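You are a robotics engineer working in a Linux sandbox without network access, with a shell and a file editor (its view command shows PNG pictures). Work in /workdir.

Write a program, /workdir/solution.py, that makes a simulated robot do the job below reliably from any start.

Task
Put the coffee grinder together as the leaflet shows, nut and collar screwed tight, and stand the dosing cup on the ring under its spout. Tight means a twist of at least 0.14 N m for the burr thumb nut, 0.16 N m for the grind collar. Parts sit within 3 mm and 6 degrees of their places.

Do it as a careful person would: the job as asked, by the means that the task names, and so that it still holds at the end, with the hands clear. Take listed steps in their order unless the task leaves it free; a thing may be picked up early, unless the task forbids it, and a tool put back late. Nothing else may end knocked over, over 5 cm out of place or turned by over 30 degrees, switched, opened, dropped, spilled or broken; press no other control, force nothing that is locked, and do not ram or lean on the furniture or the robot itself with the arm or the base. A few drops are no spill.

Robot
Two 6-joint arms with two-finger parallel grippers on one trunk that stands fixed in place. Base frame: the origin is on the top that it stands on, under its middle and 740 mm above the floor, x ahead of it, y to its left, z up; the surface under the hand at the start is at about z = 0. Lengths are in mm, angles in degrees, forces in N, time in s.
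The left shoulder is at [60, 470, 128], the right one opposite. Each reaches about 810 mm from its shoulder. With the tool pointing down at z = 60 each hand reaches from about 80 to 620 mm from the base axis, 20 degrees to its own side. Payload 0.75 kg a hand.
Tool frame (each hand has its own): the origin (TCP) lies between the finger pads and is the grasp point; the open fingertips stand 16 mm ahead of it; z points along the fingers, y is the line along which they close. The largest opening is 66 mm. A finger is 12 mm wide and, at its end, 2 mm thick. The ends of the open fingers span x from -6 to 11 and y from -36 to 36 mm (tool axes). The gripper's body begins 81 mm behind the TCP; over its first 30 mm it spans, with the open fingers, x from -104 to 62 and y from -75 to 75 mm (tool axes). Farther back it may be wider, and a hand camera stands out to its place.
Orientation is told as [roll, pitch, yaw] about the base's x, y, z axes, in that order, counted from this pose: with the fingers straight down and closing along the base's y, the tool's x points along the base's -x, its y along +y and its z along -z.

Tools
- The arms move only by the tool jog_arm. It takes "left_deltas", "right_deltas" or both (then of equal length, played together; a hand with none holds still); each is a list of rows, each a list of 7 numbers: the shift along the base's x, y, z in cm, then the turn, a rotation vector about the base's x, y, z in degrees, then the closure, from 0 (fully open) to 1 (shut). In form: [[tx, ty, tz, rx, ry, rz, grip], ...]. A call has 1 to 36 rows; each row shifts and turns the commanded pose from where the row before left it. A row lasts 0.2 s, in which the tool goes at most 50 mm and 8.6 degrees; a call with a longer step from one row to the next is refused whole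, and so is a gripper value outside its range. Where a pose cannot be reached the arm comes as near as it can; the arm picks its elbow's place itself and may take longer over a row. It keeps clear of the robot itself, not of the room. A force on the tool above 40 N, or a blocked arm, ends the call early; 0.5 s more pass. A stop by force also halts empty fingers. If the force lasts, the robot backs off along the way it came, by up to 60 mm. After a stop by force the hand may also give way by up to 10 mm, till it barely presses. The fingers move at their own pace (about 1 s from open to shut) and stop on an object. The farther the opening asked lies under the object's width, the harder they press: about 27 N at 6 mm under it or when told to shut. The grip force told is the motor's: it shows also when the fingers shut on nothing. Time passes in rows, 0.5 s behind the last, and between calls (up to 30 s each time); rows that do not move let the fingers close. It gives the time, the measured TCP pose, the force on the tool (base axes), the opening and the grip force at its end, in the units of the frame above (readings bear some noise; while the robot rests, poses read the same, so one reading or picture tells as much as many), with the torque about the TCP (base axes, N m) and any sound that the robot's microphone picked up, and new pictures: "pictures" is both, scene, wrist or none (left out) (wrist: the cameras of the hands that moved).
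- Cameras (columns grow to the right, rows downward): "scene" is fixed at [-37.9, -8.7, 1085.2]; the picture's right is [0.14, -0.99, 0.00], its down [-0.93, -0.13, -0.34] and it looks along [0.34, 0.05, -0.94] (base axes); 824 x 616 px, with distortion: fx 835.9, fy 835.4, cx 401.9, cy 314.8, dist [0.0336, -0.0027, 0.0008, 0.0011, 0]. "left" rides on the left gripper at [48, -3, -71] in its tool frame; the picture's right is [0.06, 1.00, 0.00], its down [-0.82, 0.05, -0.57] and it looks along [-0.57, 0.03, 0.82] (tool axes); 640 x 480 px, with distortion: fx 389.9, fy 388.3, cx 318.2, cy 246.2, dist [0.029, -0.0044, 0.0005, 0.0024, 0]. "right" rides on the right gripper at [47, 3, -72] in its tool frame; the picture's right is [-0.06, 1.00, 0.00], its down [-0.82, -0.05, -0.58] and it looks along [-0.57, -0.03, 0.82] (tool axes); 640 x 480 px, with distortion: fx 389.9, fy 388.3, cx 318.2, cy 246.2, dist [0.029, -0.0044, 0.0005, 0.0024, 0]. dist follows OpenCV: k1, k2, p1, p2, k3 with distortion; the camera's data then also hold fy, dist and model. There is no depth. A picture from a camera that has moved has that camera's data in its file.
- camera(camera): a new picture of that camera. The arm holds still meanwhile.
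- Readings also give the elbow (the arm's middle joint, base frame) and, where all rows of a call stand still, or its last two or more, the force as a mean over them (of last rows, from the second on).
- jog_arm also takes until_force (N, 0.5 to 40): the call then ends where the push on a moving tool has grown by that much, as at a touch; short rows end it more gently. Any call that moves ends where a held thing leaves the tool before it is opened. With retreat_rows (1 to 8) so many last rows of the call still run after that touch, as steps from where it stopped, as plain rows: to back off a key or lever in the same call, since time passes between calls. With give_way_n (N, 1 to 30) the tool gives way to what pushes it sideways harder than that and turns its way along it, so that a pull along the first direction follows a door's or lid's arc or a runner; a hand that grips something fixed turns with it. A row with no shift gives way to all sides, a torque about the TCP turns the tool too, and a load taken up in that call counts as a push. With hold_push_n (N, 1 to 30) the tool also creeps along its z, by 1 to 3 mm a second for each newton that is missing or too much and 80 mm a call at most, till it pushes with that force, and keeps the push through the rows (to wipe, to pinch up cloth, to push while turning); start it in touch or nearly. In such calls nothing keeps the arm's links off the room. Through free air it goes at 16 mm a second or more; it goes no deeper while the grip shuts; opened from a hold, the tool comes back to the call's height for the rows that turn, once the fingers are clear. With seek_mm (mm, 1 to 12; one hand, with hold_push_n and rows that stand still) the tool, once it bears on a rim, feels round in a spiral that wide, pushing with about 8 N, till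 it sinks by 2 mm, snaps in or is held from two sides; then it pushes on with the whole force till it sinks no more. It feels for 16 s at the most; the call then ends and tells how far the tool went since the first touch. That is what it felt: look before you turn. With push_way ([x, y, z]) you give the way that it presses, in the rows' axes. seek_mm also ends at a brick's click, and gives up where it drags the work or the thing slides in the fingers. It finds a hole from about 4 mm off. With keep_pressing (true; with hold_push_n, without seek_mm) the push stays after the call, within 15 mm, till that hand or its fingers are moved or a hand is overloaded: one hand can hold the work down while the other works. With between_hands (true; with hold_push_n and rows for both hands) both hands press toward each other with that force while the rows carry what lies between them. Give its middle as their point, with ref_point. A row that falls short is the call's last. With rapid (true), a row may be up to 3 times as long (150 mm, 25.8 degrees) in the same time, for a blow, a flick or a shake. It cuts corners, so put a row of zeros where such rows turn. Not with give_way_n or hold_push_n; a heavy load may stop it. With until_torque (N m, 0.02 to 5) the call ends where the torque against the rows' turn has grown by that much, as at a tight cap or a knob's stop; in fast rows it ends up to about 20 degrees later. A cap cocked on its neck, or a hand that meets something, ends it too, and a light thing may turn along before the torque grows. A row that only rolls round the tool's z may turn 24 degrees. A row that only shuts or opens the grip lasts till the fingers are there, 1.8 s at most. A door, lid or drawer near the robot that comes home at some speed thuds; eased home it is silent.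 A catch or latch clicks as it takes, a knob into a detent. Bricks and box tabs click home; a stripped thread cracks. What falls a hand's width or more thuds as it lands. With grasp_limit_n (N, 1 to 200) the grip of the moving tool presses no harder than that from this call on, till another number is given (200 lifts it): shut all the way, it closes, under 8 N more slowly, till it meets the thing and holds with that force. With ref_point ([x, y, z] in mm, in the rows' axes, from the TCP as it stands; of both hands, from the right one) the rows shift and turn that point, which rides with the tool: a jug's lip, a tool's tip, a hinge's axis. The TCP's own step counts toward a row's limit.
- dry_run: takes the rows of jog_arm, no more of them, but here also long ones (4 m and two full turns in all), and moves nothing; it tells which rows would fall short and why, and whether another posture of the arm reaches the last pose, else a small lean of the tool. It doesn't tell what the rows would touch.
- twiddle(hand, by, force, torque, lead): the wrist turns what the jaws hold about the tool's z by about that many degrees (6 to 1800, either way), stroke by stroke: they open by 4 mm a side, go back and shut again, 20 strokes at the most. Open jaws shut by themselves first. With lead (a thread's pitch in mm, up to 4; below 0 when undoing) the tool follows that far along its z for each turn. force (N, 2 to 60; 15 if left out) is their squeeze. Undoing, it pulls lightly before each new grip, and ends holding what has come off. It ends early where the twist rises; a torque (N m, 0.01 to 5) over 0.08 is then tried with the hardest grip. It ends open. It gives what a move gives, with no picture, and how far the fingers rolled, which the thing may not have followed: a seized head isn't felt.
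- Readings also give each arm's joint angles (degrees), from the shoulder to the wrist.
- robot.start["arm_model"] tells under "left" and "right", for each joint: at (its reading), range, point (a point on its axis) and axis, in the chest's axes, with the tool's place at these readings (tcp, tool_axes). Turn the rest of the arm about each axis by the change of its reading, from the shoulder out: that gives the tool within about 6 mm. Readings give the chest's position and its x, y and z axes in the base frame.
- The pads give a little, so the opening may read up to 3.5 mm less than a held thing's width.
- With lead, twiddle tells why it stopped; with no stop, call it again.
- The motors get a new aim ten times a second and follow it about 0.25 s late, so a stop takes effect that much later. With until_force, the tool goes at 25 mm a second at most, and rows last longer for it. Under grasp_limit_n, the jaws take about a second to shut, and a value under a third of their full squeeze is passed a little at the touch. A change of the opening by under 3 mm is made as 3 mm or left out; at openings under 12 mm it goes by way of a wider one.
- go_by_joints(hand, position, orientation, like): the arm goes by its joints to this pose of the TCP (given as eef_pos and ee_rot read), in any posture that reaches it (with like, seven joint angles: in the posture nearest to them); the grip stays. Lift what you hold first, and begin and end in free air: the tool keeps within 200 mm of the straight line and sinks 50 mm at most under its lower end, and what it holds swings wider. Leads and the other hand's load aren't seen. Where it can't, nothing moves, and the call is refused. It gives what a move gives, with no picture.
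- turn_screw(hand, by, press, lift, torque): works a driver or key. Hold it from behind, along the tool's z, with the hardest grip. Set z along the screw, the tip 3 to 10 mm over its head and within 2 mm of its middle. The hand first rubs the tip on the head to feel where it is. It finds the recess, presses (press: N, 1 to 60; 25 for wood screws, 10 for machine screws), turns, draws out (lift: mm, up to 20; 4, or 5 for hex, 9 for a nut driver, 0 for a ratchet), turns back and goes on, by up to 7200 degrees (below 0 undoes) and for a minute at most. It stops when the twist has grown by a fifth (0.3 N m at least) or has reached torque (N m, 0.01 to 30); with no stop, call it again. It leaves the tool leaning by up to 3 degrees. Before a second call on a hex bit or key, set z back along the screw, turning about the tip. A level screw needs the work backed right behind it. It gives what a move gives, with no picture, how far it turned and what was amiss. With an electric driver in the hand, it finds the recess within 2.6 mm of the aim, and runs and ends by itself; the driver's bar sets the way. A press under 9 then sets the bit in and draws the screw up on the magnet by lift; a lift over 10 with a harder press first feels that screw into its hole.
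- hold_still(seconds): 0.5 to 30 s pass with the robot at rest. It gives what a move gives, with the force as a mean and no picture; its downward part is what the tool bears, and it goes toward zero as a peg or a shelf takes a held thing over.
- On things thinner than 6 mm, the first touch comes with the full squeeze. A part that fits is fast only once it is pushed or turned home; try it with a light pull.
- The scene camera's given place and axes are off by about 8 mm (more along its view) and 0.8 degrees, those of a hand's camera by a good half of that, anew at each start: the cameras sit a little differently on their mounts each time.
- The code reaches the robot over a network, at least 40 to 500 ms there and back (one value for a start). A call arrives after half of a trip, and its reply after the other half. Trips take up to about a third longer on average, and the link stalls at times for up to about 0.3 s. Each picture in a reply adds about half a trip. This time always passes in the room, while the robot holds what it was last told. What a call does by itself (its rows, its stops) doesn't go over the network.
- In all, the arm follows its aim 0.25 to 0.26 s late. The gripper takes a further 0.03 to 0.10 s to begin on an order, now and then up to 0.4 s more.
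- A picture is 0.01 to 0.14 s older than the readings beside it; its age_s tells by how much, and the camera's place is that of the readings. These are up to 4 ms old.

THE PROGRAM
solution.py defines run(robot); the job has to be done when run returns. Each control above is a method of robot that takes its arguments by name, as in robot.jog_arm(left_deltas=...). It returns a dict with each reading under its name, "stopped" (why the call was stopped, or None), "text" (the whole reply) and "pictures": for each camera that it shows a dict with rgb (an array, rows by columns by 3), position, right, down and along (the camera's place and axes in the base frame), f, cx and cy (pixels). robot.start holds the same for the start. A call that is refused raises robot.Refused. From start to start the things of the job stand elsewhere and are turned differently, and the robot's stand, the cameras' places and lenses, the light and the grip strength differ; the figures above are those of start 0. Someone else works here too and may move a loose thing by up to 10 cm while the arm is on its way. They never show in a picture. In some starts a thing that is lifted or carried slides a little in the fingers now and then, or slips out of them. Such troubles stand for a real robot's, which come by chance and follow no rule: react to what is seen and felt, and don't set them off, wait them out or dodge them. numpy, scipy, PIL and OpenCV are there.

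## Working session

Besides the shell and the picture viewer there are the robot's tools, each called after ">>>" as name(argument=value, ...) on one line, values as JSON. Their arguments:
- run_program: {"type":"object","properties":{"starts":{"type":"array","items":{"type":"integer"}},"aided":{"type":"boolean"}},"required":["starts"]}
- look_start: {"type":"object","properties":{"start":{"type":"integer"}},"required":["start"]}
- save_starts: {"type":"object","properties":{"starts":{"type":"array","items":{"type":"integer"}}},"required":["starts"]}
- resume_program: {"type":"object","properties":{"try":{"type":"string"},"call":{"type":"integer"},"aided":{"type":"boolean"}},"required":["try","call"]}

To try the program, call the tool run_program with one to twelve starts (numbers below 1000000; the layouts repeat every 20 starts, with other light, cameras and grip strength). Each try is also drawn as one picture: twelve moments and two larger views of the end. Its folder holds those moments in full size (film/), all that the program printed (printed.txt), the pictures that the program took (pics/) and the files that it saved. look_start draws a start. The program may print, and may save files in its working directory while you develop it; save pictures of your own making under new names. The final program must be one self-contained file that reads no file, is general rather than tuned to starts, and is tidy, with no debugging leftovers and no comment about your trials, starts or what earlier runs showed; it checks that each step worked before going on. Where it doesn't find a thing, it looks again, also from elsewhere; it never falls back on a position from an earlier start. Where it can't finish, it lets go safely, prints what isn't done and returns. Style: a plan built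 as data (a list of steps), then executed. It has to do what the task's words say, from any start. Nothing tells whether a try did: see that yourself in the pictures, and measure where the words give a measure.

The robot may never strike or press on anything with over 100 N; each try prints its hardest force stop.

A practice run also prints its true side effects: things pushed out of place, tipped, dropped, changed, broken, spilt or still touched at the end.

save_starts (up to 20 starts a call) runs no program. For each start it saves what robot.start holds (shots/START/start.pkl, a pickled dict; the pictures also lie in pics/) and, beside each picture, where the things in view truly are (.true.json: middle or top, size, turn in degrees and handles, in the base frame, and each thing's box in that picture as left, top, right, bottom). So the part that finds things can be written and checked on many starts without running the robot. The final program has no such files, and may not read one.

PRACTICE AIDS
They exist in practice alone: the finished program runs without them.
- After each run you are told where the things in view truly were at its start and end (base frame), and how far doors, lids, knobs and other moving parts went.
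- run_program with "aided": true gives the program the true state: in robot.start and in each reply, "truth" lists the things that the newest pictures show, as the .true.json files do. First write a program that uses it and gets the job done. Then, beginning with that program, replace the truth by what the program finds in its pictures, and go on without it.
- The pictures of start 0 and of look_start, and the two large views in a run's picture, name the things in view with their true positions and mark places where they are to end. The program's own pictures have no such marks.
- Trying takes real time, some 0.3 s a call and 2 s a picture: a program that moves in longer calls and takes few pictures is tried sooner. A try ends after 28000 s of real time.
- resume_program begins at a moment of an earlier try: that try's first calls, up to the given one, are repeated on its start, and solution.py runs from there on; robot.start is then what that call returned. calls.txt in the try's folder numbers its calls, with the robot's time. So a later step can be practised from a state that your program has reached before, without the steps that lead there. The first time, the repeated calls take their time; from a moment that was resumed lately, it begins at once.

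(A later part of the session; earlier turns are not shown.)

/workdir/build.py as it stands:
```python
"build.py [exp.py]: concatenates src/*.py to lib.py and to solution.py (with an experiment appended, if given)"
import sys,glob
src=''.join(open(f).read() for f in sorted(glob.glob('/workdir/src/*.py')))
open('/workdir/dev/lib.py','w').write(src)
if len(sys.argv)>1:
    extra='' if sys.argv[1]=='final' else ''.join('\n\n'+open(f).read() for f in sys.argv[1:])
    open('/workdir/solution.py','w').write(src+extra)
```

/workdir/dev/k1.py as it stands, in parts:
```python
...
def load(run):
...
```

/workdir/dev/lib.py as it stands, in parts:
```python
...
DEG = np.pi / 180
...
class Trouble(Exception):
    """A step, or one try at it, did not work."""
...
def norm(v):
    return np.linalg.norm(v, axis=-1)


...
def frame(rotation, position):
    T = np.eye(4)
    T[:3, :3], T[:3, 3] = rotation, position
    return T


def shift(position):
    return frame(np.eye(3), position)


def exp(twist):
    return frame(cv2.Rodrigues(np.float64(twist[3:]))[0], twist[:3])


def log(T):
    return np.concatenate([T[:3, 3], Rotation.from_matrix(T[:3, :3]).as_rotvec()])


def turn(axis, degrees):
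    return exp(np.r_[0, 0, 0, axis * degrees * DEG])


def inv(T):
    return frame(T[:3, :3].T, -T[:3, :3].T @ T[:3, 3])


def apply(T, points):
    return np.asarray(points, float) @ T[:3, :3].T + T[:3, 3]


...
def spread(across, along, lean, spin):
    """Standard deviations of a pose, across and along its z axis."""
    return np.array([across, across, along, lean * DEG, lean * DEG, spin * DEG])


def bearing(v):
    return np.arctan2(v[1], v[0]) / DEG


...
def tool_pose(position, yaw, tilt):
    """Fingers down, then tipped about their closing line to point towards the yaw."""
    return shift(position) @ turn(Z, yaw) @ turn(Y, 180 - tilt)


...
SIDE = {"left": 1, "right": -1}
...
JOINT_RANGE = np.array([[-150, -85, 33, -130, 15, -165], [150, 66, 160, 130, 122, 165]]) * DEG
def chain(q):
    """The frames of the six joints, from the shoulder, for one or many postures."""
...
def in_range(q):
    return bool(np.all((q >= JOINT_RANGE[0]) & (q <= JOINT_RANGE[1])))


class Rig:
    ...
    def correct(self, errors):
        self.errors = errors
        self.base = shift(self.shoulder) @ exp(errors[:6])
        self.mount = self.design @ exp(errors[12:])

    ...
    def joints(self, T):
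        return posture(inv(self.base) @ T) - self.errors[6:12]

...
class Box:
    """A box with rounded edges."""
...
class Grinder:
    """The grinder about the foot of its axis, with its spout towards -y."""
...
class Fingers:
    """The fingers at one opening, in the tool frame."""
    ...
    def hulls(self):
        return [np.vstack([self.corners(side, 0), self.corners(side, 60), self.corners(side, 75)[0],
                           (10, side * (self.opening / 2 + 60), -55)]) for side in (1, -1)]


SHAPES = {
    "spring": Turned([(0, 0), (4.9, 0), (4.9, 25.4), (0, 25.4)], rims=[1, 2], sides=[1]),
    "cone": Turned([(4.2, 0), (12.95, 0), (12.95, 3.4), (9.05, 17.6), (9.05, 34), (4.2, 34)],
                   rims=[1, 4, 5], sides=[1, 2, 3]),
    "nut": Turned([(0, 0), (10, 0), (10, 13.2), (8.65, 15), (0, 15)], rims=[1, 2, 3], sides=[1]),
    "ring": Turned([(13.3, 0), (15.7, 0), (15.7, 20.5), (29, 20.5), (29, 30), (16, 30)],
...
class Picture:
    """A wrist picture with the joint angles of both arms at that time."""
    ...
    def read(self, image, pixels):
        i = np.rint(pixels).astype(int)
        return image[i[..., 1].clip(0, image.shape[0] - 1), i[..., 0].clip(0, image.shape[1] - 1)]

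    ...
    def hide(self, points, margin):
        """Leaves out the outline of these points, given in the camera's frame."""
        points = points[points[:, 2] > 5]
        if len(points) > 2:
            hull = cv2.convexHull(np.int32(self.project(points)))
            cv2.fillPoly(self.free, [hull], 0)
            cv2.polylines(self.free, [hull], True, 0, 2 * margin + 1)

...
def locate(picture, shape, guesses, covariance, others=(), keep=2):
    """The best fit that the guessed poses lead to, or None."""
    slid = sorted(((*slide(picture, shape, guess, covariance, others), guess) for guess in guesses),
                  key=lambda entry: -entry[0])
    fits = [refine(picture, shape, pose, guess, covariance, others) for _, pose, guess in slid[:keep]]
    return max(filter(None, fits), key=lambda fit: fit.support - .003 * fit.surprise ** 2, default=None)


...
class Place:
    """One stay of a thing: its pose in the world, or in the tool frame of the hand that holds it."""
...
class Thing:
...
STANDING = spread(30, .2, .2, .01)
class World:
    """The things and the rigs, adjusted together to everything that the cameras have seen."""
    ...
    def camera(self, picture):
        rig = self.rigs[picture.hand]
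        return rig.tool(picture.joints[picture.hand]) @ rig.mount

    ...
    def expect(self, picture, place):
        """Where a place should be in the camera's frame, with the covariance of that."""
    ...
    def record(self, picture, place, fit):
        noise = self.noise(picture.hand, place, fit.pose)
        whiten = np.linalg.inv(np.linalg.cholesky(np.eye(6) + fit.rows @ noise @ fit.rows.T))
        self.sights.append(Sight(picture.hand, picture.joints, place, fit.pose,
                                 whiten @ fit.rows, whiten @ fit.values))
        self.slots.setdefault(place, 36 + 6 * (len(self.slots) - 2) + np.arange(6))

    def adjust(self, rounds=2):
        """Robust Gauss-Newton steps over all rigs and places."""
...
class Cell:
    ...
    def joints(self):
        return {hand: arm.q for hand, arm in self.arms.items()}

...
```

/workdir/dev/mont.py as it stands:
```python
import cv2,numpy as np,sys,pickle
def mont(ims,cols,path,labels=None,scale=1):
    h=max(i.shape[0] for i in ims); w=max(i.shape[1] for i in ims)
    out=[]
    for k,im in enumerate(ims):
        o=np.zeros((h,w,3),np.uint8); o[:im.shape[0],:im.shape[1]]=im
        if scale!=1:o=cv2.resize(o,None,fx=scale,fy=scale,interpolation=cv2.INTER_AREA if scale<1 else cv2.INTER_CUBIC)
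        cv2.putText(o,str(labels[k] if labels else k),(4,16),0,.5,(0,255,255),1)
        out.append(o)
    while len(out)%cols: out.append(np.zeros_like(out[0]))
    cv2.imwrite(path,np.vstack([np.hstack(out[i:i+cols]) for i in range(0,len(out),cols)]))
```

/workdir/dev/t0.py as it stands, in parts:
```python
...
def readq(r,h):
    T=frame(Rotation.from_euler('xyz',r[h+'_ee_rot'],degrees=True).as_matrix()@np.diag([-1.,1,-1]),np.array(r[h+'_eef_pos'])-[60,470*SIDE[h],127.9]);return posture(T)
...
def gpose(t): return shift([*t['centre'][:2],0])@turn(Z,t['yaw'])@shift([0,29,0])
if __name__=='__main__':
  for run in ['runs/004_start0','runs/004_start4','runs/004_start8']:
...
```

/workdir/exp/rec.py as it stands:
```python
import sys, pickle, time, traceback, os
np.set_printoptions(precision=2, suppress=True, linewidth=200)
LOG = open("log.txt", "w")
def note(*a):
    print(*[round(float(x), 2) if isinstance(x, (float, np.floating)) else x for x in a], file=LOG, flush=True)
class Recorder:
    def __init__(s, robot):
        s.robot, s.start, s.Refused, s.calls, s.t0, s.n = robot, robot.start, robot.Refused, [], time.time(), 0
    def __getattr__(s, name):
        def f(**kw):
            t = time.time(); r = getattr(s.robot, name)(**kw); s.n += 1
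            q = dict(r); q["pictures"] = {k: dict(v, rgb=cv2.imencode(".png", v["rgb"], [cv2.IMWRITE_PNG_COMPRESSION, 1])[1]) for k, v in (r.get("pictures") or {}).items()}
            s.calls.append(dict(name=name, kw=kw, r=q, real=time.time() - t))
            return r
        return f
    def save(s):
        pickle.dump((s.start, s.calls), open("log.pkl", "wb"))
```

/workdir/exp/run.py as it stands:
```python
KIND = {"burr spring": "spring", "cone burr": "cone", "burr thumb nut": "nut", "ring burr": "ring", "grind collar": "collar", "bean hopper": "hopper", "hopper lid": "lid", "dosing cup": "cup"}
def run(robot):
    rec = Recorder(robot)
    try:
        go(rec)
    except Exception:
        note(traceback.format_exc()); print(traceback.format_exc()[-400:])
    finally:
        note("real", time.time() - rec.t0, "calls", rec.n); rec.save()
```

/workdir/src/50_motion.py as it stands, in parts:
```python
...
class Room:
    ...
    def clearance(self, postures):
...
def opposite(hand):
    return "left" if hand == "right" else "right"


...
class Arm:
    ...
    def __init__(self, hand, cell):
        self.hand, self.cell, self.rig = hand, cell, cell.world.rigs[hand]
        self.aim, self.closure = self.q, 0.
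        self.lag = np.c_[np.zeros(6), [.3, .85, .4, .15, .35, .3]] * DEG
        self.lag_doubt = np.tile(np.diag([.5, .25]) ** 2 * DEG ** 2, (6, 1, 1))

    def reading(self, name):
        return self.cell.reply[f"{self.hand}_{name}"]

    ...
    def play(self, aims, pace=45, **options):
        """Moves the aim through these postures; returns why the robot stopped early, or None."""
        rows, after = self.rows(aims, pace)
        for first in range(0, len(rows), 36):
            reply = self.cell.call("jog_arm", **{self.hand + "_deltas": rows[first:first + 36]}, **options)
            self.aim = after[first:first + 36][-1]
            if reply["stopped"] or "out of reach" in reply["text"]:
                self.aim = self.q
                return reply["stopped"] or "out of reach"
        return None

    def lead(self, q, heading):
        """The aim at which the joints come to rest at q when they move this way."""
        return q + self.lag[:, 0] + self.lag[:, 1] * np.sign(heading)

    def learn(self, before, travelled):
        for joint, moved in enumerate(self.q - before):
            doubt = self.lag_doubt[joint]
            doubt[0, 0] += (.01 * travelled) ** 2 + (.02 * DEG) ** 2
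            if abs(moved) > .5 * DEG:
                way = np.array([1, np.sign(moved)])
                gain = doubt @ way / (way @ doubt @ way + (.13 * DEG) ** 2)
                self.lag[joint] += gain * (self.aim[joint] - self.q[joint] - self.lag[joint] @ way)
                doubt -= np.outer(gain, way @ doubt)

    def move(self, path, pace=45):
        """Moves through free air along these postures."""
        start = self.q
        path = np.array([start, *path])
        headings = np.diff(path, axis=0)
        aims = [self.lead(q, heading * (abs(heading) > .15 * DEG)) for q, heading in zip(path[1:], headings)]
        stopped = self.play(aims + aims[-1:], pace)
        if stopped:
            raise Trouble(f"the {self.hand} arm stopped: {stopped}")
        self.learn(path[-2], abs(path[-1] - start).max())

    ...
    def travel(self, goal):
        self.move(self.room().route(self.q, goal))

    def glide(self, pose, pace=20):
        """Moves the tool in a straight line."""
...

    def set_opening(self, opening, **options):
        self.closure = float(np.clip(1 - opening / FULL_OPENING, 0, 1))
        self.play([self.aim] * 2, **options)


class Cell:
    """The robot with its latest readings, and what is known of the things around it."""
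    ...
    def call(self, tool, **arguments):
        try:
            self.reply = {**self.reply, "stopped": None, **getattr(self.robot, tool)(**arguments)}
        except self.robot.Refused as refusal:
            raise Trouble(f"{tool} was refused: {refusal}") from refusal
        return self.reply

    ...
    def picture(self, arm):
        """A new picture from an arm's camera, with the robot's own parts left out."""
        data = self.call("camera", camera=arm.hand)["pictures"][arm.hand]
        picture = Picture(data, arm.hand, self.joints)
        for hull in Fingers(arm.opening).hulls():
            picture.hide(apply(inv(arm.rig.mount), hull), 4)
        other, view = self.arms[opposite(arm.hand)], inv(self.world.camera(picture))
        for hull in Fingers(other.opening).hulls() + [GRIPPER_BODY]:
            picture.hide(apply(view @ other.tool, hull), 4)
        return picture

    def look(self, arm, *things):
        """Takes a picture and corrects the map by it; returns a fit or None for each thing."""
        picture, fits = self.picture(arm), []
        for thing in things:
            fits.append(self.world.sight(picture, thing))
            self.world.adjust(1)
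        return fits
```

```bash
cd /workdir; cat >> dev/t0.py <<'E'
def loadlog(run):
    s,C=pickle.load(open(run+'/log.pkl','rb'))
    for c in C:
        for p in c['r']['pictures'].values():p['rgb']=cv2.imdecode(p['rgb'],1)
    return s,C
def picof(W,r,h):
    pic=Picture(r['pictures'][h],h,{k:readq(r,k) for k in SIDE})
    for hull in Fingers(r[h+'_width']).hulls():pic.hide(apply(inv(W.rigs[h].mount),hull),4)
    return pic
E
python3 - <<'E'
s=open('/workdir/dev/t0.py').read();a=s.index("if __name__");b=s.index("def loadlog")
open('/workdir/dev/t0.py','w').write(s[:a]+s[b:]);open('/workdir/dev/t1.py','w').write('from t0 import *\n'+s[a:b])
E
cat > /tmp/a.py <<'E'
import sys;sys.path.insert(0,'/workdir/dev')
from t0 import *
s,C=loadlog('runs/008_start0');W=World();h='left'
tr=[t for t in s['truth'] if t['name']=='coffee grinder'][0]
G=Thing('grinder',Grinder(),Place(gpose(tr),spread(1,.2,.2,1)));W.things.append(G)
W.rigs[h].correct(np.r_[-0.03,1.8,3.56,np.array([.2,.15,.14,.25,.26,-.42,-.51,.72,-.86])*DEG,2.12,4.59,6.99,np.array([.23,-.01,-.38])*DEG])
ref=None
for c in C:
    if c['name']!='camera':continue
    pic=picof(W,c['r'],h);seen,_=W.expect(pic,G.place)
    fit=locate(pic,G.shape,[seen],np.diag(spread(3,3,.3,.3)**2))
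    d=apply(fit.pose,148*Z)-apply(seen,148*Z);Rw=W.camera(pic)[:3,:3]
    p=c['r']['pictures'][h];told=np.array(p['position'])-(shift(W.rigs[h].shoulder)@chain(pic.joints[h])[-1]@W.rigs[h].design)[:3,3]
    print(np.array(c['r']['left_eef_pos']),round(fit.support,2),'seen-pred cam',d,'told-eef cam',told@Rw)
E
python3 /tmp/a.py
```

```text
Traceback (most recent call last):
  File "/tmp/a.py", line 10, in <module>
    pic=picof(W,c['r'],h);seen,_=W.expect(pic,G.place)
  File "/workdir/dev/t0.py", line 22, in picof
    pic=Picture(r['pictures'][h],h,{k:readq(r,k) for k in SIDE})
                                      ~~~~~^^^^^
  File "/workdir/dev/t0.py", line 6, in readq
    T=frame(Rotation.from_euler('xyz',r[h+'_ee_rot'],degrees=True).as_matrix()@np.diag([-1.,1,-1]),np.array(r[h+'_eef_pos'])-[60,470*SIDE[h],127.9]);return posture(T)
                                      ~^^^^^^^^^^^^^
KeyError: 'left_ee_rot'
```

```bash
cd /workdir; python3 - <<'E'
import pickle
s,C=pickle.load(open('runs/008_start0/log.pkl','rb'))
c=[c for c in C if c['name']=='camera'][0];print(c['r'].keys(),c['r']['text'],c['real'],{k:v for k,v in c['r']['pictures']['left'].items() if k!='rgb'})
import numpy as np
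print(np.mean([c['real'] for c in C if c['name']=='camera']),np.mean([c['real'] for c in C if c['name']!='camera']))
E
python3 - <<'E'
s=open('/workdir/dev/t0.py').read()
s=s.replace("    for c in C:\n        for p in","    last=s\n    for c in C:\n        c['r']=last={**last,'truth':None,**c['r']}\n        for p in")
open('/workdir/dev/t0.py','w').write(s)
E
python3 /tmp/a.py
```

```text
dict_keys(['stopped', 'text', 'taken', 'truth', 'pictures']) taken 0.7140016555786133 {'position': array([245.2,  76.5, 284.9]), 'right': array([ 0.8734,  0.4869, -0.0083]), 'down': array([ 0.3641, -0.6417,  0.6751]), 'along': array([ 0.3233, -0.5926, -0.7377]), 'f': 389.9, 'cx': 318.2, 'cy': 246.2, 'fy': 388.3, 'dist': array([ 0.029 , -0.0044,  0.0005,  0.0024,  0.    ]), 'model': 'radial', 'age_s': 0.045}
0.6666123325174506 0.7736646152404417
[272.4  27.3 219.2] 0.78 seen-pred cam [ 1.18 -0.82 -1.35] told-eef cam [-0.3   0.44 -0.16]
[272.2  27.4 219.3] 0.77 seen-pred cam [ 1.17 -0.97 -1.34] told-eef cam [-0.27  0.61 -0.14]
[272.1  27.4 219.5] 0.77 seen-pred cam [ 1.21 -0.95 -1.32] told-eef cam [-0.31  0.51 -0.23]
[272.   27.5 219.7] 0.77 seen-pred cam [ 1.27 -0.83 -1.38] told-eef cam [-0.31  0.59 -0.16]
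[272.   27.5 219.8] 0.77 seen-pred cam [ 1.34 -0.86 -1.15] told-eef cam [-0.24  0.83 -0.35]
[271.9  27.6 220. ] 0.77 seen-pred cam [ 1.39 -0.93 -1.21] told-eef cam [-0.29  0.89 -0.29]
[269.8  27.9 239.5] 0.78 seen-pred cam [ 1.01 -0.72 -1.43] told-eef cam [-0.25  0.62 -0.13]
[268.6  28.4 238.6] 0.77 seen-pred cam [ 1.03 -0.14 -1.5 ] told-eef cam [-0.15  0.33  0.15]
[268.3  28.1 237.8] 0.77 seen-pred cam [ 1.21 -0.99 -1.4 ] told-eef cam [-0.5  0.7 -0.2]
[270.   28.6 236.9] 0.78 seen-pred cam [ 1.08 -0.79 -1.56] told-eef cam [-0.1   0.41 -0.05]
[269.5  28.5 237.6] 0.78 seen-pred cam [ 0.6  -0.74 -1.39] told-eef cam [ 0.17  0.33 -0.  ]
[269.9  27.1 238.4] 0.77 seen-pred cam [ 1.11 -0.88 -1.53] told-eef cam [-0.12  0.83 -0.09]
[270.4  27.6 237.9] 0.77 seen-pred cam [ 0.96 -0.87 -1.37] told-eef cam [-0.08  0.52 -0.23]
[269.9  28.7 237.7] 0.77 seen-pred cam [ 0.8  -0.93 -1.37] told-eef cam [-0.42  0.49 -0.25]
[268.6  29.1 243.4] 0.77 seen-pred cam [ 1.11 -0.95 -1.39] told-eef cam [-0.31  0.89  0.09]
[268.5  28.1 243.7] 0.78 seen-pred cam [ 1.32 -0.87 -1.37] told-eef cam [-0.42  0.47  0.25]
[267.6  29.4 247.9] 0.76 seen-pred cam [ 1.22 -0.75 -1.36] told-eef cam [-0.29  0.5  -0.18]
[267.6  29.6 247. ] 0.76 seen-pred cam [ 1.23 -0.84 -1.52] told-eef cam [-0.17  0.58  0.33]
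[267.5  30.  247. ] 0.77 seen-pred cam [ 0.89 -0.87 -1.44] told-eef cam [-0.3   0.7   0.04]
[267.7  30.9 247.6] 0.77 seen-pred cam [ 1.11 -0.4  -2.04] told-eef cam [-0.41  0.12  0.58]
[267.6  30.6 246.6] 0.77 seen-pred cam [ 1.08 -0.93 -1.42] told-eef cam [-0.24  0.59 -0.22]
[267.9  30.4 246.3] 0.77 seen-pred cam [ 1.3  -0.85 -1.43] told-eef cam [-0.48  0.66 -0.15]
```

```bash
cd /workdir; python3 - <<'E'
import re
p='/workdir/src/50_motion.py';s=open(p).read()
s=s.replace("self.lag = np.c_[np.zeros(6), [.3, .85, .4, .15, .35, .3]] * DEG","self.lag = np.c_[[0, -1, -.4, 0, 0, 0], [.15, .92, .38, .14, .24, .17]] * DEG")
s=s.replace("np.diag([.5, .25]) ** 2 * DEG ** 2","np.diag([.3, .06]) ** 2 * DEG ** 2")
s=s.replace("self.aim, self.closure = self.q, 0.\n","self.closure = 0.\n")
s=s.replace("(6, 1, 1))\n","(6, 1, 1))\n        self.aim = self.lead(self.q, 0)\n")
s=s.replace("""            doubt[0, 0] += (.01 * travelled) ** 2 + (.02 * DEG) ** 2""","""            doubt[0, 0] += (.005 * travelled) ** 2 + (.07 * DEG) ** 2""")
s=s.replace("(.13 * DEG) ** 2","(.2 * DEG) ** 2")
s=s.replace("""                doubt -= np.outer(gain, way @ doubt)
""","""                doubt -= np.outer(gain, way @ doubt)
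        behind, slack = self.aim - self.q, self.lag[:, 1] + .1 * DEG
        self.lag[:, 0] = np.clip(self.lag[:, 0], behind - slack, behind + slack)
""")
s=s.replace("abs(heading) > .15 * DEG","abs(heading) > .06 * DEG")
s=s.replace("                self.aim = self.q\n","                self.aim = self.lead(self.q, 0)\n")
s=s.replace('''    def set_opening(''','''    def settle(self, pose, point, across=.5, along=1.2, tries=12):
        """Corrects the pose until a point of the tool frame is where it should be; returns its miss."""
        goal = apply(pose, point)
        for attempt in range(tries):
            tool = self.tool
            miss = apply(tool, point) - goal
            level = abs(miss[2]) < along * (1 + attempt / 8)
            if level and norm(miss[:2]) < across * (1 + attempt / 12):
                break
            aligned = norm(log(inv(tool) @ pose)[3:]) < 1 * DEG
            wanted = frame((tool if aligned else pose)[:3, :3], 0)
            q = self.rig.joints(shift(goal + level * miss[2] * Z - apply(wanted, point)) @ wanted)
            if not np.isfinite(q).all():
                raise Trouble(f"the {self.hand} arm cannot reach the spot")
            self.move([q], pace=10)
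        note("   settle", attempt, apply(self.tool, point) - goal)
        return apply(self.tool, point) - goal

    def set_opening(''')
s=s.replace('''        data = self.call("camera", camera=arm.hand)["pictures"][arm.hand]
''','''        arm.play([arm.aim], pictures="wrist")
        data = self.reply["pictures"][arm.hand]
''')
open(p,'w').write(s)
E
cat > src/60_skills.py <<'E'


# ---------------------------------------------------------------- choosing poses

PINCH = np.array([3.8, 0, 13])
TILTS = (0, 10, 20, 30, 40)


def comfort(q):
    """How far a posture is from the joints' limits and from a stretched or folded arm."""
    return np.minimum(q - JOINT_RANGE[0], JOINT_RANGE[1] - q).min() / DEG


def viewpoints(arm, target, distance, yaws, tilts):
    """Free postures from which the camera looks at a target; yaws count from the arm's own bearing."""
    room, found = arm.room(), []
    for yaw, tilt in product(yaws, tilts):
        pose = tool_pose(0 * Z, bearing(target - arm.rig.shoulder) + yaw, tilt)
        q = arm.rig.joints(shift(target - apply(pose @ arm.rig.mount, distance * Z)) @ pose)
        if in_range(q) and room.clearance(q)[0] > 28:
            found.append(q)
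    return found


def pinch_pose(point, yaw, tilt):
    return tool_pose(point, yaw, tilt) @ shift(-PINCH)


def best_yaw(arm, point, tilt, rise, opening, ignore, margin=3):
    """The best way to bring the pinch straight down to a point from this far above: (cost, yaw) or None."""
    room, options = arm.room(opening, ignore), []
    for offset in range(-150, 151, 15):
        yaw = bearing(point - arm.rig.shoulder) + offset
        path = [arm.rig.joints(pinch_pose(point + up * Z, yaw, tilt)) for up in (0, rise / 4, rise / 2, rise)]
        if all(map(in_range, path)):
            gaps = room.clearance(path)
            if gaps.min() >= margin:
                options.append((abs(offset) / 30 + 20 / gaps.min() + 20 / (4 + min(map(comfort, path))), yaw))
    return min(options, default=None)
E
cat > exp/lab.py <<'E'
GRIP = dict(spring=17, cone=24, nut=6, ring=24, collar=41, hopper=56, lid=17, cup=46)
WIDE = dict(spring=9.8, cone=18, nut=20, ring=58, collar=57.8, hopper=58, lid=18, cup=54)
def gpose(t): return shift([*t['centre'][:2], 0]) @ turn(Z, t['yaw']) @ shift([0, 29, 0])
def truth(cell, name=None):
    return [(t['name'], t['centre'], t['tilt'], t['yaw']) for t in cell.reply.get('truth') or [] if name is None or KIND.get(t['name']) == name]
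def park(cell, h):
    arm = cell.arms[h]; arm.travel(arm.rig.joints(tool_pose([230, 440 * SIDE[h], 260], -10 * SIDE[h], 0)))
def setup(rec):
    cell = Cell(rec); W = cell.world
    for t in rec.start['truth']:
        if t['name'] == 'coffee grinder': cell.grinder = Thing('grinder', Grinder(), Place(gpose(t), spread(10, .2, .2, 5))); W.things.append(cell.grinder)
        elif t['name'] in KIND: W.things.append(Thing(KIND[t['name']], SHAPES[KIND[t['name']]], Place(shift([*t['centre'][:2], 0]), spread(8, .2, .2, .01))))
        elif t['name'] == 'spring block': W.things.append(Thing('block', Box([0, 0, 8], [75, 22, 8], 1), Place(shift([*t['centre'][:2], 0]) @ turn(Z, t['yaw']), STANDING)))
        else: W.things.append(Thing('leaflet', Box([0, 30, 133], [210, 66, 133], 1), Place(shift([*t['centre'][:2], 0]) @ turn(Z, t['yaw']), STANDING)))
    for h in SIDE: park(cell, h)
    G = cell.grinder
    for h, arm in cell.arms.items():
        fp = Place(np.eye(4), spread(.02, .02, .02, .02), h)
        for w in (66, 20):
            arm.set_opening(w); pic = cell.picture(arm); pic.free[:] = 1; seen, cov = W.expect(pic, fp)
            fit = locate(pic, Fingers(arm.opening), [shift(d * Z) @ seen for d in ((-12, -6, 0, 6, 12) if fp not in W.slots else (0,))], cov, keep=5)
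            note(h, 'fingers', fit.support); W.record(pic, fp, fit); W.adjust()
        arm.set_opening(66); target = apply(G.place.pose, 120 * Z)
        for d, yaws, tilts in ((330, (0, 15, -15), (10, 20, 30, 0)), (280, (55, 40), (0, 20, 35)), (280, (-55, -40), (0, 20, 35)), (230, (0, 15), (45, 35)), (200, (0, 20, -20), (-15, 0, 10, 20, 30))):
            qs = viewpoints(arm, target, d, yaws, tilts)
            if not qs: note('no view', d); continue
            arm.travel(qs[0]); fit, = cell.look(arm, G); note(h, 'grinder', fit and (round(fit.support, 2), round(fit.surprise, 1)))
        park(cell, h)
    return cell
def keep(cell, name):
    r, cell.robot = cell.robot, None; pickle.dump(cell, open(name + '.pkl', 'wb')); cell.robot = r; note('KEPT', name, 'call', r.n + getattr(cell, 'n0', 0), 't', cell.reply['t'])
def restore(rec, path):
    cell = pickle.load(open('/workdir/runs/' + path + '.pkl', 'rb')); cell.robot = rec; cell.reply = {**cell.reply, **rec.start}; return cell
def pick(cell, thing, arm, tilt, force=200):
    W = cell.world; k = thing.kind; opening = min(66, WIDE[k] + 20)
    point = lambda: apply(thing.place.pose, GRIP[k] * Z)
    cost, yaw = best_yaw(arm, point(), tilt, 60, opening, [thing]); note('PICK', k, arm.hand, tilt, yaw - bearing(point() - arm.rig.shoulder))
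    arm.set_opening(66)
    for dy, back in ((50, 190), (0, 150)):
        qs = viewpoints(arm, apply(thing.place.pose, thing.shape.centre), back + WIDE[k] / 2, [yaw - bearing(point() - arm.rig.shoulder) + d for d in (dy, -dy, 0)], (tilt, 10, 20))
        if qs: arm.travel(qs[0]); fit, = cell.look(arm, thing); note('  view', fit and (round(fit.support, 2), round(fit.surprise, 1)), thing.place.pose[:3, 3], truth(cell, k))
    arm.set_opening(opening)
    up = thing.shape.height - GRIP[k] + 14
    arm.travel(arm.rig.joints(pinch_pose(point() + (up + 20) * Z, yaw, tilt)))
    arm.settle(pinch_pose(point() + up * Z, yaw, tilt), PINCH, 1.5, 3)
    fit, = cell.look(arm, thing); note('  hover', fit and (round(fit.support, 2), round(fit.surprise, 1)), thing.place.pose[:3, 3])
    if not fit: raise Trouble('lost')
    arm.glide(pinch_pose(point(), yaw, tilt), 8); arm.settle(pinch_pose(point(), yaw, tilt), PINCH, .7, 1.)
    fit, = cell.look(arm, thing); note('  at', fit and (round(fit.support, 2), round(fit.surprise, 1)), apply(inv(arm.tool), point()))
    arm.set_opening(0, grasp_limit_n=force); note('  width', arm.opening, arm.reading('gripper_force'))
    held = inv(arm.tool) @ thing.place.pose; held = shift([0, -apply(held, GRIP[k] * Z)[1], 0]) @ held
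    thing.place = Place(held, spread(1.5, 1, 4, .01), arm.hand)
    arm.glide(shift(60 * Z) @ arm.tool, 10)
    fit, = cell.look(arm, thing); note('  held', fit and (round(fit.support, 2), round(fit.surprise, 1)), log(inv(held) @ thing.place.pose) / [1, 1, 1, DEG, DEG, DEG], arm.opening, truth(cell, k))
def carry_pose(thing, foot, yaw):
    "tool pose that stands the held thing upright on foot with the tool's yaw as given"
    held = thing.place.pose; T = inv(held); y = T[:3, 1]
    return shift(foot) @ turn(Z, yaw + 90 - bearing(y)) @ T
def watch(cell, h, target):
    arm = cell.arms[h]
    for d in (260, 300, 340):
        qs = viewpoints(arm, target, d, (0, 15, -15), (45, 35, 25, 15))
        if qs: arm.travel(qs[0]); return True
def state(cell, arm, thing, tag):
    foot = apply(inv(cell.grinder.place.pose) @ arm.tool @ thing.place.pose, 0 * Z)
    note('  ', tag, 'foot', foot, 'F', np.array(arm.reading('force')), 'lag', (arm.aim - arm.q) / DEG, 'w', arm.opening, cell.reply['stopped'])
def bring(cell, thing, arm, tilt, seat, rim, both=True):
    "hover just above rim height over seat (grinder frame)"
    G = cell.grinder; k = thing.kind; at = lambda z: apply(G.place.pose, [*seat[:2], z])
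    cost, yaw = best_yaw(arm, at(max(seat[2] + GRIP[k], 155)), tilt, rim - seat[2] + 35, min(66, WIDE[k] + 8), [thing], 1); note('BRING', k, yaw - bearing(at(0) - arm.rig.shoulder))
    arm.travel(arm.rig.joints(carry_pose(thing, at(max(rim, 165) + 25), yaw)))
    other = cell.arms[opposite(arm.hand)]
    if both: watch(cell, other.hand, at(rim + 10))
    foot = lambda: thing.place.pose[:3, 3]
    arm.glide(carry_pose(thing, at(rim + 7), yaw), 8); arm.settle(carry_pose(thing, at(rim + 7), yaw), foot(), 1.5, 2)
    for a in (arm, other) if both else (arm,):
        old = thing.place.pose; fits = cell.look(a, G, thing)
        note('  look', a.hand, [f and (round(f.support, 2), round(f.surprise, 1), f.count) for f in fits], log(inv(old) @ thing.place.pose) / [1, 1, 1, DEG, DEG, DEG], truth(cell, k))
    arm.settle(carry_pose(thing, at(rim + 2.5), yaw), foot(), .45, 1.)
    return yaw, at
def lower(cell, thing, arm, yaw, at, heights):
    for z in heights:
        q = arm.rig.joints(carry_pose(thing, at(z), yaw)); arm.play([arm.lead(q, q - arm.q)] * 2, 4); state(cell, arm, thing, z)
def release(cell, thing, arm, seat, up=40):
    k = thing.kind; arm.set_opening(min(66, WIDE[k] + 7))
    thing.place = Place(cell.grinder.place.pose @ shift(seat), spread(1, 3, 2, .01)); thing.fitted = True
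    arm.glide(shift(up * Z) @ arm.tool, 8); arm.set_opening(66)
    for a in cell.arms.values():
        fit, = cell.look(a, thing); note('  placed', a.hand, fit and (round(fit.support, 2), round(fit.surprise, 1)), apply(inv(cell.grinder.place.pose), thing.place.pose[:3, 3]), truth(cell, k))
def things(cell, kind): return [t for t in cell.world.things if t.kind == kind and not t.fitted]
E
cat > exp/e3.py <<'E'
def go(rec):
    cell = setup(rec); keep(cell, 'cal'); arm = cell.arms['left']; G = cell.grinder
    for p, tilt in zip(Grinder.POCKETS, (20, 20, 30)):
        t = things(cell, 'spring')[0]; pick(cell, t, arm, tilt, 15); seat = p + 134 * Z
        yaw, at = bring(cell, t, arm, tilt, seat, 148); lower(cell, t, arm, yaw, at, (148, 145, 142, 139))
        for a in cell.arms.values(): cell.picture(a)
        release(cell, t, arm, seat); park(cell, 'right')
    keep(cell, 'springs')
    t = things(cell, 'cone')[0]; pick(cell, t, arm, 20); seat = 128 * Z
    yaw, at = bring(cell, t, arm, 20, seat, 170); lower(cell, t, arm, yaw, at, (170, 167, 164, 160, 150, 140, 132, 128, 125))
    for a in cell.arms.values(): cell.picture(a)
    release(cell, t, arm, seat); park(cell, 'right'); keep(cell, 'cone')
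E
cat > mk.sh <<'E'
#!/bin/sh
cd /workdir; python3 build.py exp/rec.py exp/run.py exp/lab.py exp/$1.py && (cd /tmp; python3 -B -c "import sys;sys.path.insert(0,'/workdir');import solution")
E
chmod +x mk.sh; ./mk.sh e3
```

```text
(no output)
```

>>> run_program(starts=[0], aided=true)

```text
start 0: the program ran to its end; ended at 56 s after 32 calls; force stops 0; side effects: none; picture: runs/009_start0/film.png
truly, at the start (base frame, mm): coffee grinder middle [281.0, -39.0, 85.0], turned -88.0 degrees; burr spring middle [383.0, 88.0, 13.0], turned 110.0 degrees; burr spring middle [274.0, 100.0, 13.0], turned 157.0 degrees; burr spring middle [310.0, 175.0, 13.0], turned 147.0 degrees; cone burr middle [140.0, 113.0, 17.0], turned 33.0 degrees; ring burr middle [229.0, 424.0, 15.0], turned -87.0 degrees; bean hopper middle [499.0, -72.0, 34.0], turned 159.0 degrees; hopper lid middle [399.0, -363.0, 14.0], turned 127.0 degrees; dosing cup middle [483.0, -216.0, 29.0], turned 134.0 degrees; burr thumb nut middle [245.0, 135.0, 8.0], turned -128.0 degrees; grind collar middle [274.0, -246.0, 26.0], turned -84.0 degrees; spring block middle [370.0, 225.0, 8.0], turned -90.0 degrees; grinder leaflet middle [567.0, 273.0, 133.0], turned -100.0 degrees
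truly, at the end (base frame, mm): coffee grinder middle [281.0, -39.0, 85.0], turned -88.0 degrees; burr spring middle [383.0, 88.0, 13.0], turned 110.0 degrees; burr spring middle [274.0, 100.0, 13.0], turned 157.0 degrees; burr spring middle [310.0, 175.0, 13.0], turned 147.0 degrees; cone burr middle [140.0, 113.0, 17.0], turned 33.0 degrees; ring burr middle [229.0, 424.0, 15.0], turned -87.0 degrees; bean hopper middle [499.0, -72.0, 34.0], turned 159.0 degrees; hopper lid middle [399.0, -363.0, 14.0], turned 127.0 degrees; dosing cup middle [483.0, -216.0, 29.0], turned 134.0 degrees; burr thumb nut middle [245.0, 135.0, 8.0], turned -128.0 degrees; grind collar middle [274.0, -246.0, 26.0], turned -84.0 degrees; spring block middle [370.0, 225.0, 8.0], turned -90.0 degrees; grinder leaflet middle [567.0, 273.0, 133.0], turned -100.0 degrees
File "solution.py", line 986, in keep
    r, cell.robot = cell.robot, None; pickle.dump(cell, open(name + '.pkl', 'wb')); cell.robot = r; note('KEPT', name, 'call', r.n + getattr(cell, 'n0', 0), 't', cell.reply['t'])
                                      ~~~~~~~~~~~^^^^^^^^^^^^^^^^^^^^^^^^^^^^^^^^^
_pickle.PicklingError: Can't pickle <class '<run_path>.Cell'>: import of module '<run_path>' failed
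```

```bash
cd /workdir; cat runs/009_start0/log.txt | tr -s ' ' | sed 's/np.float64//g' | cut -c1-210
```

```text
left fingers 0.9
left fingers 0.89
left grinder ((0.81), 0.7)
no view 280
left grinder ((0.78), 0.9)
left grinder ((0.76), 1.1)
left grinder ((0.77), 1.8)
right fingers 0.89
right fingers 0.91
right grinder ((0.81), 0.6)
right grinder ((0.79), 0.9)
right grinder ((0.77), 1.4)
right grinder ((0.76), 1.4)
right grinder ((0.73), 1.3)
Traceback (most recent call last):
 File "solution.py", line 949, in run
 go(rec)
 ~~^^^^^
 File "solution.py", line 1049, in go
 cell = setup(rec); keep(cell, 'cal'); arm = cell.arms['left']; G = cell.grinder
 ~~~~^^^^^^^^^^^^^
 File "solution.py", line 986, in keep
 r, cell.robot = cell.robot, None; pickle.dump(cell, open(name + '.pkl', 'wb')); cell.robot = r; note('KEPT', name, 'call', r.n + getattr(cell, 'n0', 0), 't', cell.reply['t'])
 ~~~~~~~~~~~^^^^^^^^^^^^^^^^^^^^^^^^^^^^^^^^^
_pickle.PicklingError: Can't pickle <class '<run_path>.Cell'>: import of module '<run_path>' failed

real 48.39 calls 32
```

```bash
cd /workdir; cat > mk.sh <<'E'
#!/bin/sh
# mk.sh eN : dev build; solution.py becomes a stub that imports dev/cur.py (so state can be pickled)
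cd /workdir; python3 build.py exp/rec.py exp/run.py exp/lab.py exp/$1.py && mv solution.py dev/cur.py && (cd /tmp; python3 -B -c "import sys;sys.path.insert(0,'/workdir/dev');import cur")
printf 'import sys\nsys.path.insert(0, "/workdir/dev")\nfrom cur import run\n' > solution.py
E
cat > lg.sh <<'E'
#!/bin/sh
cat /workdir/runs/$1*/log.txt | tr -s ' ' | sed 's/np.float64//g;s/((/(/g;s/), /, /g' | cut -c1-${2:-200}
E
chmod +x lg.sh; ./mk.sh e3
```

```text
(no output)
```

>>> run_program(starts=[0], aided=true)

```text
start 0: the program ran to its end; ended at 303 s after 198 calls; force stops 0; side effects: none; picture: runs/010_start0/film.png
truly, at the start (base frame, mm): coffee grinder middle [281.0, -39.0, 85.0], turned -88.0 degrees; burr spring middle [383.0, 88.0, 13.0], turned 110.0 degrees; burr spring middle [274.0, 100.0, 13.0], turned 157.0 degrees; burr spring middle [310.0, 175.0, 13.0], turned 147.0 degrees; cone burr middle [140.0, 113.0, 17.0], turned 33.0 degrees; ring burr middle [229.0, 424.0, 15.0], turned -87.0 degrees; bean hopper middle [499.0, -72.0, 34.0], turned 159.0 degrees; hopper lid middle [399.0, -363.0, 14.0], turned 127.0 degrees; dosing cup middle [483.0, -216.0, 29.0], turned 134.0 degrees; burr thumb nut middle [245.0, 135.0, 8.0], turned -128.0 degrees; grind collar middle [274.0, -246.0, 26.0], turned -84.0 degrees; spring block middle [370.0, 225.0, 8.0], turned -90.0 degrees; grinder leaflet middle [567.0, 273.0, 133.0], turned -100.0 degrees
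truly, at the end (base frame, mm): coffee grinder middle [281.0, -39.0, 85.0], turned -88.0 degrees; burr spring middle [332.0, -31.0, 160.0], turned 114.0 degrees; burr spring middle [287.0, 6.0, 132.0], turned -155.0 degrees; burr spring middle [204.0, -76.0, 15.0], turned 66.0 degrees; cone burr middle [310.0, -38.0, 144.0], turned 74.0 degrees; ring burr middle [229.0, 424.0, 15.0], turned -87.0 degrees; bean hopper middle [499.0, -72.0, 34.0], turned 159.0 degrees; hopper lid middle [399.0, -363.0, 14.0], turned 127.0 degrees; dosing cup middle [483.0, -216.0, 29.0], turned 134.0 degrees; burr thumb nut middle [245.0, 135.0, 8.0], turned -128.0 degrees; grind collar middle [274.0, -246.0, 26.0], turned -84.0 degrees; spring block middle [370.0, 225.0, 8.0], turned -90.0 degrees; grinder leaflet middle [567.0, 273.0, 133.0], turned -100.0 degrees
```

```bash
cd /workdir; ./lg.sh 010 | tail -n +15
```

```text
KEPT cal call 32 t 56.0
PICK spring left 20 -30.0
 view (0.78, 2.1) [384.43 89.45 -0.04] [('burr spring', [383.0, 88.0, 13.0], 0, 110.0, ('burr spring', [274.0, 100.0, 13.0], 0, 157.0, ('burr spring', [310.0, 175.0, 13.0], 0, 147.0)]
 view (0.73, 3.5) [384.08 89.35 -0.06] [('burr spring', [383.0, 88.0, 13.0], 0, 110.0, ('burr spring', [274.0, 100.0, 13.0], 0, 157.0, ('burr spring', [310.0, 175.0, 13.0], 0, 147.0)]
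 settle 2 [ 0.46 0.1 -1.64]
 hover (0.72, 6.2) [384.19 89.37 -0.11]
 settle 0 [-0.32 0.25 -0.29]
 at (0.77, 4.2) [ 2.8 0.15 13.25]
 width 9.0 17.6
 held (0.76, 2.0) [-0.2 -2.25 -0.8 -4.14 -0.3 -0. ] 9.0 [('burr spring', [382.0, 90.0, 69.0], 1, 111.0, ('burr spring', [274.0, 100.0, 13.0], 0, 157.0, ('burr spring', [310.0, 175.0, 13.0], 0, 147.0)]
BRING spring -15.07
 settle 2 [ 0.51 0.61 -0.43]
 look left [(0.71, 1.5, 258, (0.8, 1.7, 33)] [ 0.09 -0.73 -0.86 0.26 -0.11 0.01] [('burr spring', [333.0, -32.0, 171.0], 5, 114.0, ('burr spring', [274.0, 100.0, 13.0], 0, 157.0, ('burr spring', [310.
 look right [(0.74, 1.0, 342, (0.6, 5.2, 29)] [ 0.05 -0.29 -0.47 0.22 0.03 -0.01] [('burr spring', [333.0, -32.0, 171.0], 5, 114.0, ('burr spring', [274.0, 100.0, 13.0], 0, 157.0, ('burr spring', [310
 settle 5 [-0.3 -0.48 -1.57]
 148 foot [ 0.34 23.51 147.05] F [ 9.2 -16.3 4.4] lag [-0.1 -2.38 -0.85 -0.09 0.43 0.12] w 9.0 None
 145 foot [ -1.47 22.71 146.54] F [ 2.6 -5. 3.5] lag [-0.07 -0.87 -0.18 -0.21 -0.06 0.03] w 9.0 None
 142 foot [ -0.31 24.52 145.44] F [ 2.4 -6. 5.7] lag [ 0.22 -0.93 0.22 -0.26 -0.57 -0.01] w 9.0 None
 139 foot [ 0.89 24.08 142.13] F [ 4.7 -6.2 8.8] lag [-0.07 -1.06 0.36 -0.47 -0.48 0.09] w 9.0 None
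 placed left (0.8, 1.4) [ 0.12 24.72 134.84] [('burr spring', [332.0, -31.0, 160.0], 0, 114.0, ('burr spring', [274.0, 100.0, 13.0], 0, 157.0, ('burr spring', [310.0, 175.0, 13.0], 0, 147.0)]
 placed right (0.79, 4.8) [ -3.07 23.78 138.03] [('burr spring', [332.0, -31.0, 160.0], 0, 114.0, ('burr spring', [274.0, 100.0, 13.0], 0, 157.0, ('burr spring', [310.0, 175.0, 13.0], 0, 147.0)]
PICK spring left 20 0.0
 view (0.75, 2.0) [276.64 99.58 -0.08] [('burr spring', [332.0, -31.0, 160.0], 0, 114.0, ('burr spring', [274.0, 100.0, 13.0], 0, 157.0, ('burr spring', [310.0, 175.0, 13.0], 0, 147.0)]
 view (0.75, 6.2) [276.37 98.41 -0.07] [('burr spring', [332.0, -31.0, 160.0], 0, 114.0, ('burr spring', [274.0, 100.0, 13.0], 0, 157.0, ('burr spring', [310.0, 175.0, 13.0], 0, 147.0)]
 settle 1 [ 0.08 -0.39 -0.39]
 hover (0.73, 4.3) [275.79 97.91 -0.06]
 settle 2 [ 0.5 -0.12 1.15]
 at (0.74, 3.1) [ 3.98 -0.36 14.21]
 width 9.0 15.2
 held (0.68, 1.9) [ 1.31 -2.08 -0.52 -1.8 1.95 -0. ] 9.0 [('burr spring', [332.0, -31.0, 160.0], 0, 114.0, ('burr spring', [274.0, 100.0, 71.0], 0, 157.0, ('burr spring', [310.0, 175.0, 13.0], 0, 147.
BRING spring 0.01
 settle 0 [ 0.42 0.21 -1.8 ]
 look left [(0.64, 1.9, 134, (0.63, 4.5, 39)] [ 0.47 -0.89 -1.53 0.81 0.53 0.01] [('burr spring', [332.0, -31.0, 160.0], 0, 114.0, ('burr spring', [294.0, -12.0, 170.0], 3, 153.0, ('burr spring', [310
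 look right [(0.72, 1.5, 341, (0.57, 1.8, 28)] [ 0.05 -0.06 -0.09 0. -0. 0.01] [('burr spring', [332.0, -31.0, 160.0], 0, 114.0, ('burr spring', [294.0, -12.0, 170.0], 3, 153.0, ('burr spring', [310.0
 settle 4 [-0.13 -0.01 0.53]
 148 foot [-21.56 -11.93 146.88] F [ 6. -12.8 3.8] lag [-0.03 -2.53 0.11 -0.18 -0.69 0.24] w 9.0 None
 145 foot [-21.01 -13.21 142.4 ] F [-2.2 5. -1.1] lag [ 0.03 -0.76 -0.42 -0.12 -0.09 0.14] w 9.0 None
 142 foot [-20.63 -10.29 143.82] F [ 0.9 -2.9 2.9] lag [ 0.13 -0.75 -0.52 0.06 -0. -0.14] w 9.0 None
 139 foot [-20.37 -9.59 141.35] F [ 4.5 -7.8 12.9] lag [-0.21 -0.53 -0.01 -0.19 -0.01 -0.27] w 9.0 None
 placed left (0.63, 3.2) [-23.86 -13.22 131.72] [('burr spring', [332.0, -31.0, 160.0], 0, 114.0, ('burr spring', [287.0, 6.0, 132.0], 90, -155.0, ('burr spring', [310.0, 175.0, 13.0], 0, 147.0)]
 placed right (0.69, 9.3) [-23.19 -13.06 130.21] [('burr spring', [332.0, -31.0, 160.0], 0, 114.0, ('burr spring', [287.0, 6.0, 132.0], 90, -155.0, ('burr spring', [310.0, 175.0, 13.0], 0, 147.0)]
PICK spring left 30 -45.0
 view (0.74, 2.4) [315.48 169.6 -0.02] [('burr spring', [332.0, -31.0, 160.0], 0, 114.0, ('burr spring', [287.0, 6.0, 132.0], 90, -155.0, ('burr spring', [310.0, 175.0, 13.0], 0, 147.0)]
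 view (0.75, 4.5) [314.34 169.53 0.05] [('burr spring', [332.0, -31.0, 160.0], 0, 114.0, ('burr spring', [287.0, 6.0, 132.0], 90, -155.0, ('burr spring', [310.0, 175.0, 13.0], 0, 147.0)]
 settle 1 [ 1.58 0.1 -0.49]
 hover (0.71, 3.7) [313.23 169.8 0.06]
 settle 1 [ 0.72 -0.16 -0.62]
 at (0.75, 1.9) [ 3.53 -1.28 12.45]
 width 9.0 14.4
 held (0.76, 1.7) [ 0.08 -1.92 -0.4 5.17 1.47 -0. ] 9.0 [('burr spring', [332.0, -31.0, 160.0], 0, 114.0, ('burr spring', [287.0, 6.0, 132.0], 90, -155.0, ('burr spring', [312.0, 178.0, 73.0], 1, 147.
BRING spring 30.02
 settle 0 [ 0.11 -0.16 0.45]
 look left [(0.71, 3.4, 247, (0.74, 4.7, 42)] [ 0.08 -0.58 -0.96 1.11 -0.08 0.01] [('burr spring', [332.0, -31.0, 160.0], 0, 114.0, ('burr spring', [287.0, 6.0, 132.0], 90, -155.0, ('burr spring', [29
 look right [(0.73, 1.9, 332, (0.64, 4.3, 43)] [ 0.02 -0.32 -0.49 0.69 -0.1 0.01] [('burr spring', [332.0, -31.0, 160.0], 0, 114.0, ('burr spring', [287.0, 6.0, 132.0], 90, -155.0, ('burr spring', [29
 settle 6 [ 0.39 -0.01 1.63]
 148 foot [ 21.27 -11.49 147.48] F [ 2. -12.3 2.4] lag [ 0.26 -2.5 0.04 -0.1 -0.57 0.08] w 9.0 None
 145 foot [ 20.48 -11.88 144.87] F [ 3. -12.6 2.8] lag [ 0.29 -2.39 -0.02 -0.05 -0.74 0.13] w 9.0 None
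 142 foot [ 20.64 -11.75 143.19] F [ 2.2 -11.3 2.5] lag [ 0.27 -2.29 0.03 -0. -0.72 0.03] w 9.0 None
 139 foot [ 21.41 -10.28 141.34] F [-0.3 -3.5 7.4] lag [-0. -0.4 -0.2 0.22 -0.03 -0.12] w 9.0 None
 placed left (0.72, 2.5) [ 21.03 -10.67 135.22] [('burr spring', [332.0, -31.0, 160.0], 0, 114.0, ('burr spring', [287.0, 6.0, 132.0], 90, -155.0, ('burr spring', [291.0, -53.0, 160.0], 0, -154.0)]
 placed right (0.71, 4.8) [ 22.75 -8.26 132.44] [('burr spring', [332.0, -31.0, 160.0], 0, 114.0, ('burr spring', [287.0, 6.0, 132.0], 90, -155.0, ('burr spring', [291.0, -53.0, 160.0], 0, -154.0)]
KEPT springs call 146 t 228.2
PICK cone left 20 0.0
 view (0.85, 3.2) [139.93 111.68 0.11] [('cone burr', [140.0, 113.0, 17.0], 0, 33.0)]
 view (0.85, 5.5) [140.15 111.97 0.27] [('cone burr', [140.0, 113.0, 17.0], 0, 33.0)]
 settle 1 [ 0.9 0.46 -0.03]
 hover (0.77, 5.3) [140.24 112.68 0.4 ]
 settle 6 [ 0.51 -0.07 0.28]
 at (0.75, 5.3) [ 4.11 -0.4 12.41]
 width 17.1 27.1
 held (0.86, 1.3) [-0.49 1.35 1.11 2.27 0.69 -0. ] 17.1 [('cone burr', [140.0, 115.0, 77.0], 0, 33.0)]
BRING cone 29.94
 settle 1 [ 0.16 -0.01 2. ]
 look left [(0.68, 3.2, 146, (0.83, 0.3, 81)] [ 0.01 -0.05 0.21 -0.07 -0.03 0. ] [('cone burr', [310.0, -36.0, 198.0], 1, 75.0)]
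 look right [(0.73, 1.3, 285, (0.87, 5.5, 40)] [ 0.01 0.04 0.11 -0.06 -0.01 0. ] [('cone burr', [310.0, -36.0, 198.0], 2, 75.0)]
 settle 9 [0.14 0.63 0.67]
 170 foot [ 0.22 1. 168.26] F [ 7.2 -15.6 4.3] lag [-0.18 -2.95 0.22 0.18 -0.85 -0.22] w 17.1 None
 167 foot [ 1.09 0.26 166.54] F [ 6.3 -15. 4.5] lag [-0.05 -2.89 0.32 0.08 -0.81 -0.11] w 17.1 None
 164 foot [ 0.79 0.5 162.05] F [ 5.6 -16.5 3.9] lag [ 0.26 -2.8 -0.13 0.09 -0.45 0.12] w 17.1 None
 160 foot [ 0.63 0.46 158.86] F [ 6.3 -16.3 3.5] lag [ 0.28 -2.56 -0.42 0.02 -0.19 0.16] w 17.1 None
 150 foot [ 0.86 0.35 151.77] F [ 5.9 -17. 3.5] lag [ 0.25 -2.32 -0.31 0.14 -0.21 -0.03] w 17.1 None
 140 foot [ 1.16 0.56 141.17] F [ 2.8 -8.2 6.7] lag [-0.12 -0.5 -0.71 0.14 0.28 -0.03] w 17.1 None
 132 foot [ 1.32 0.81 133.37] F [ 3.1 -6.8 4.8] lag [-0.11 -0.49 -0.73 0.05 0.35 0.02] w 17.1 None
 128 foot [ 1.34 0.63 132.76] F [ 1.4 -3.5 1.5] lag [-0. -0.45 -0.16 -0.18 0.27 0.14] w 17.1 None
 125 foot [ 1.25 0.89 130.27] F [ 1.9 -5.9 3.7] lag [ 0.2 -0.48 0.04 0.2 -0.44 -0.17] w 17.1 None
 placed left (0.71, 0.8) [ 0.94 -0.24 126.67] [('cone burr', [310.0, -38.0, 144.0], 0, 74.0)]
 placed right (0.68, 1.4) [ 0.81 -0.3 127.15] [('cone burr', [310.0, -38.0, 144.0], 0, 74.0)]
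KEPT cone call 198 t 302.6
real 346.33 calls 198
```

```bash
cd /workdir; cat > dev/v.py <<'E'
"v.py run idx... : montage of the pictures of a run (rotated upright), by picture index"
from t0 import *
import glob
run=glob.glob('/workdir/runs/'+sys.argv[1]+'*')[0];s,C=loadlog(run);P=[(i+1,h,p) for i,c in enumerate(C) for h,p in c['r']['pictures'].items()]
if len(sys.argv)==2: print([(k,i,h[0]) for k,(i,h,p) in enumerate(P)])
else:
    z=float(sys.argv[2]);idx=[int(a) for a in sys.argv[3:]];ims=[]
    for k in idx:
        im=P[k][2]['rgb'][::-1,::-1,::-1];H,W=im.shape[:2];w,h=int(W/z/2),int(H/z/2);cy=H//2+(30 if z>1.2 else 0);im=im[cy-h:cy+h,W//2-w:W//2+w]
        ims.append(cv2.resize((255*(im/255.)**.75).astype(np.uint8),(512,384),interpolation=cv2.INTER_CUBIC))
    mont(ims,3,'/workdir/pics/a.png',labels=['%d c%d %s'%(k,P[k][0],P[k][1]) for k in idx])
E
python3 dev/v.py 010 | tr -d " '" ; python3 dev/v.py 010 2 16 17 18 19 20 21
```

```text
[(0,4,l),(1,6,l),(2,9,l),(3,11,l),(4,13,l),(5,15,l),(6,18,r),(7,20,r),(8,23,r),(9,25,r),(10,27,r),(11,29,r),(12,31,r),(13,35,l),(14,37,l),(15,42,l),(16,44,l),(17,47,l),(18,53,l),(19,54,r),(20,64,l),(21,65,r),(22,69,l),(23,70,r),(24,74,l),(25,76,l),(26,80,l),(27,84,l),(28,87,l),(29,91,l),(30,92,r),(31,101,l),(32,102,r),(33,106,l),(34,107,r),(35,111,l),(36,113,l),(37,117,l),(38,120,l),(39,123,l),(40,127,l),(41,128,r),(42,139,l),(43,140,r),(44,144,l),(45,145,r),(46,149,l),(47,151,l),(48,155,l),(49,163,l),(50,166,l),(51,171,l),(52,172,r),(53,191,l),(54,192,r),(55,196,l),(56,197,r)]
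```

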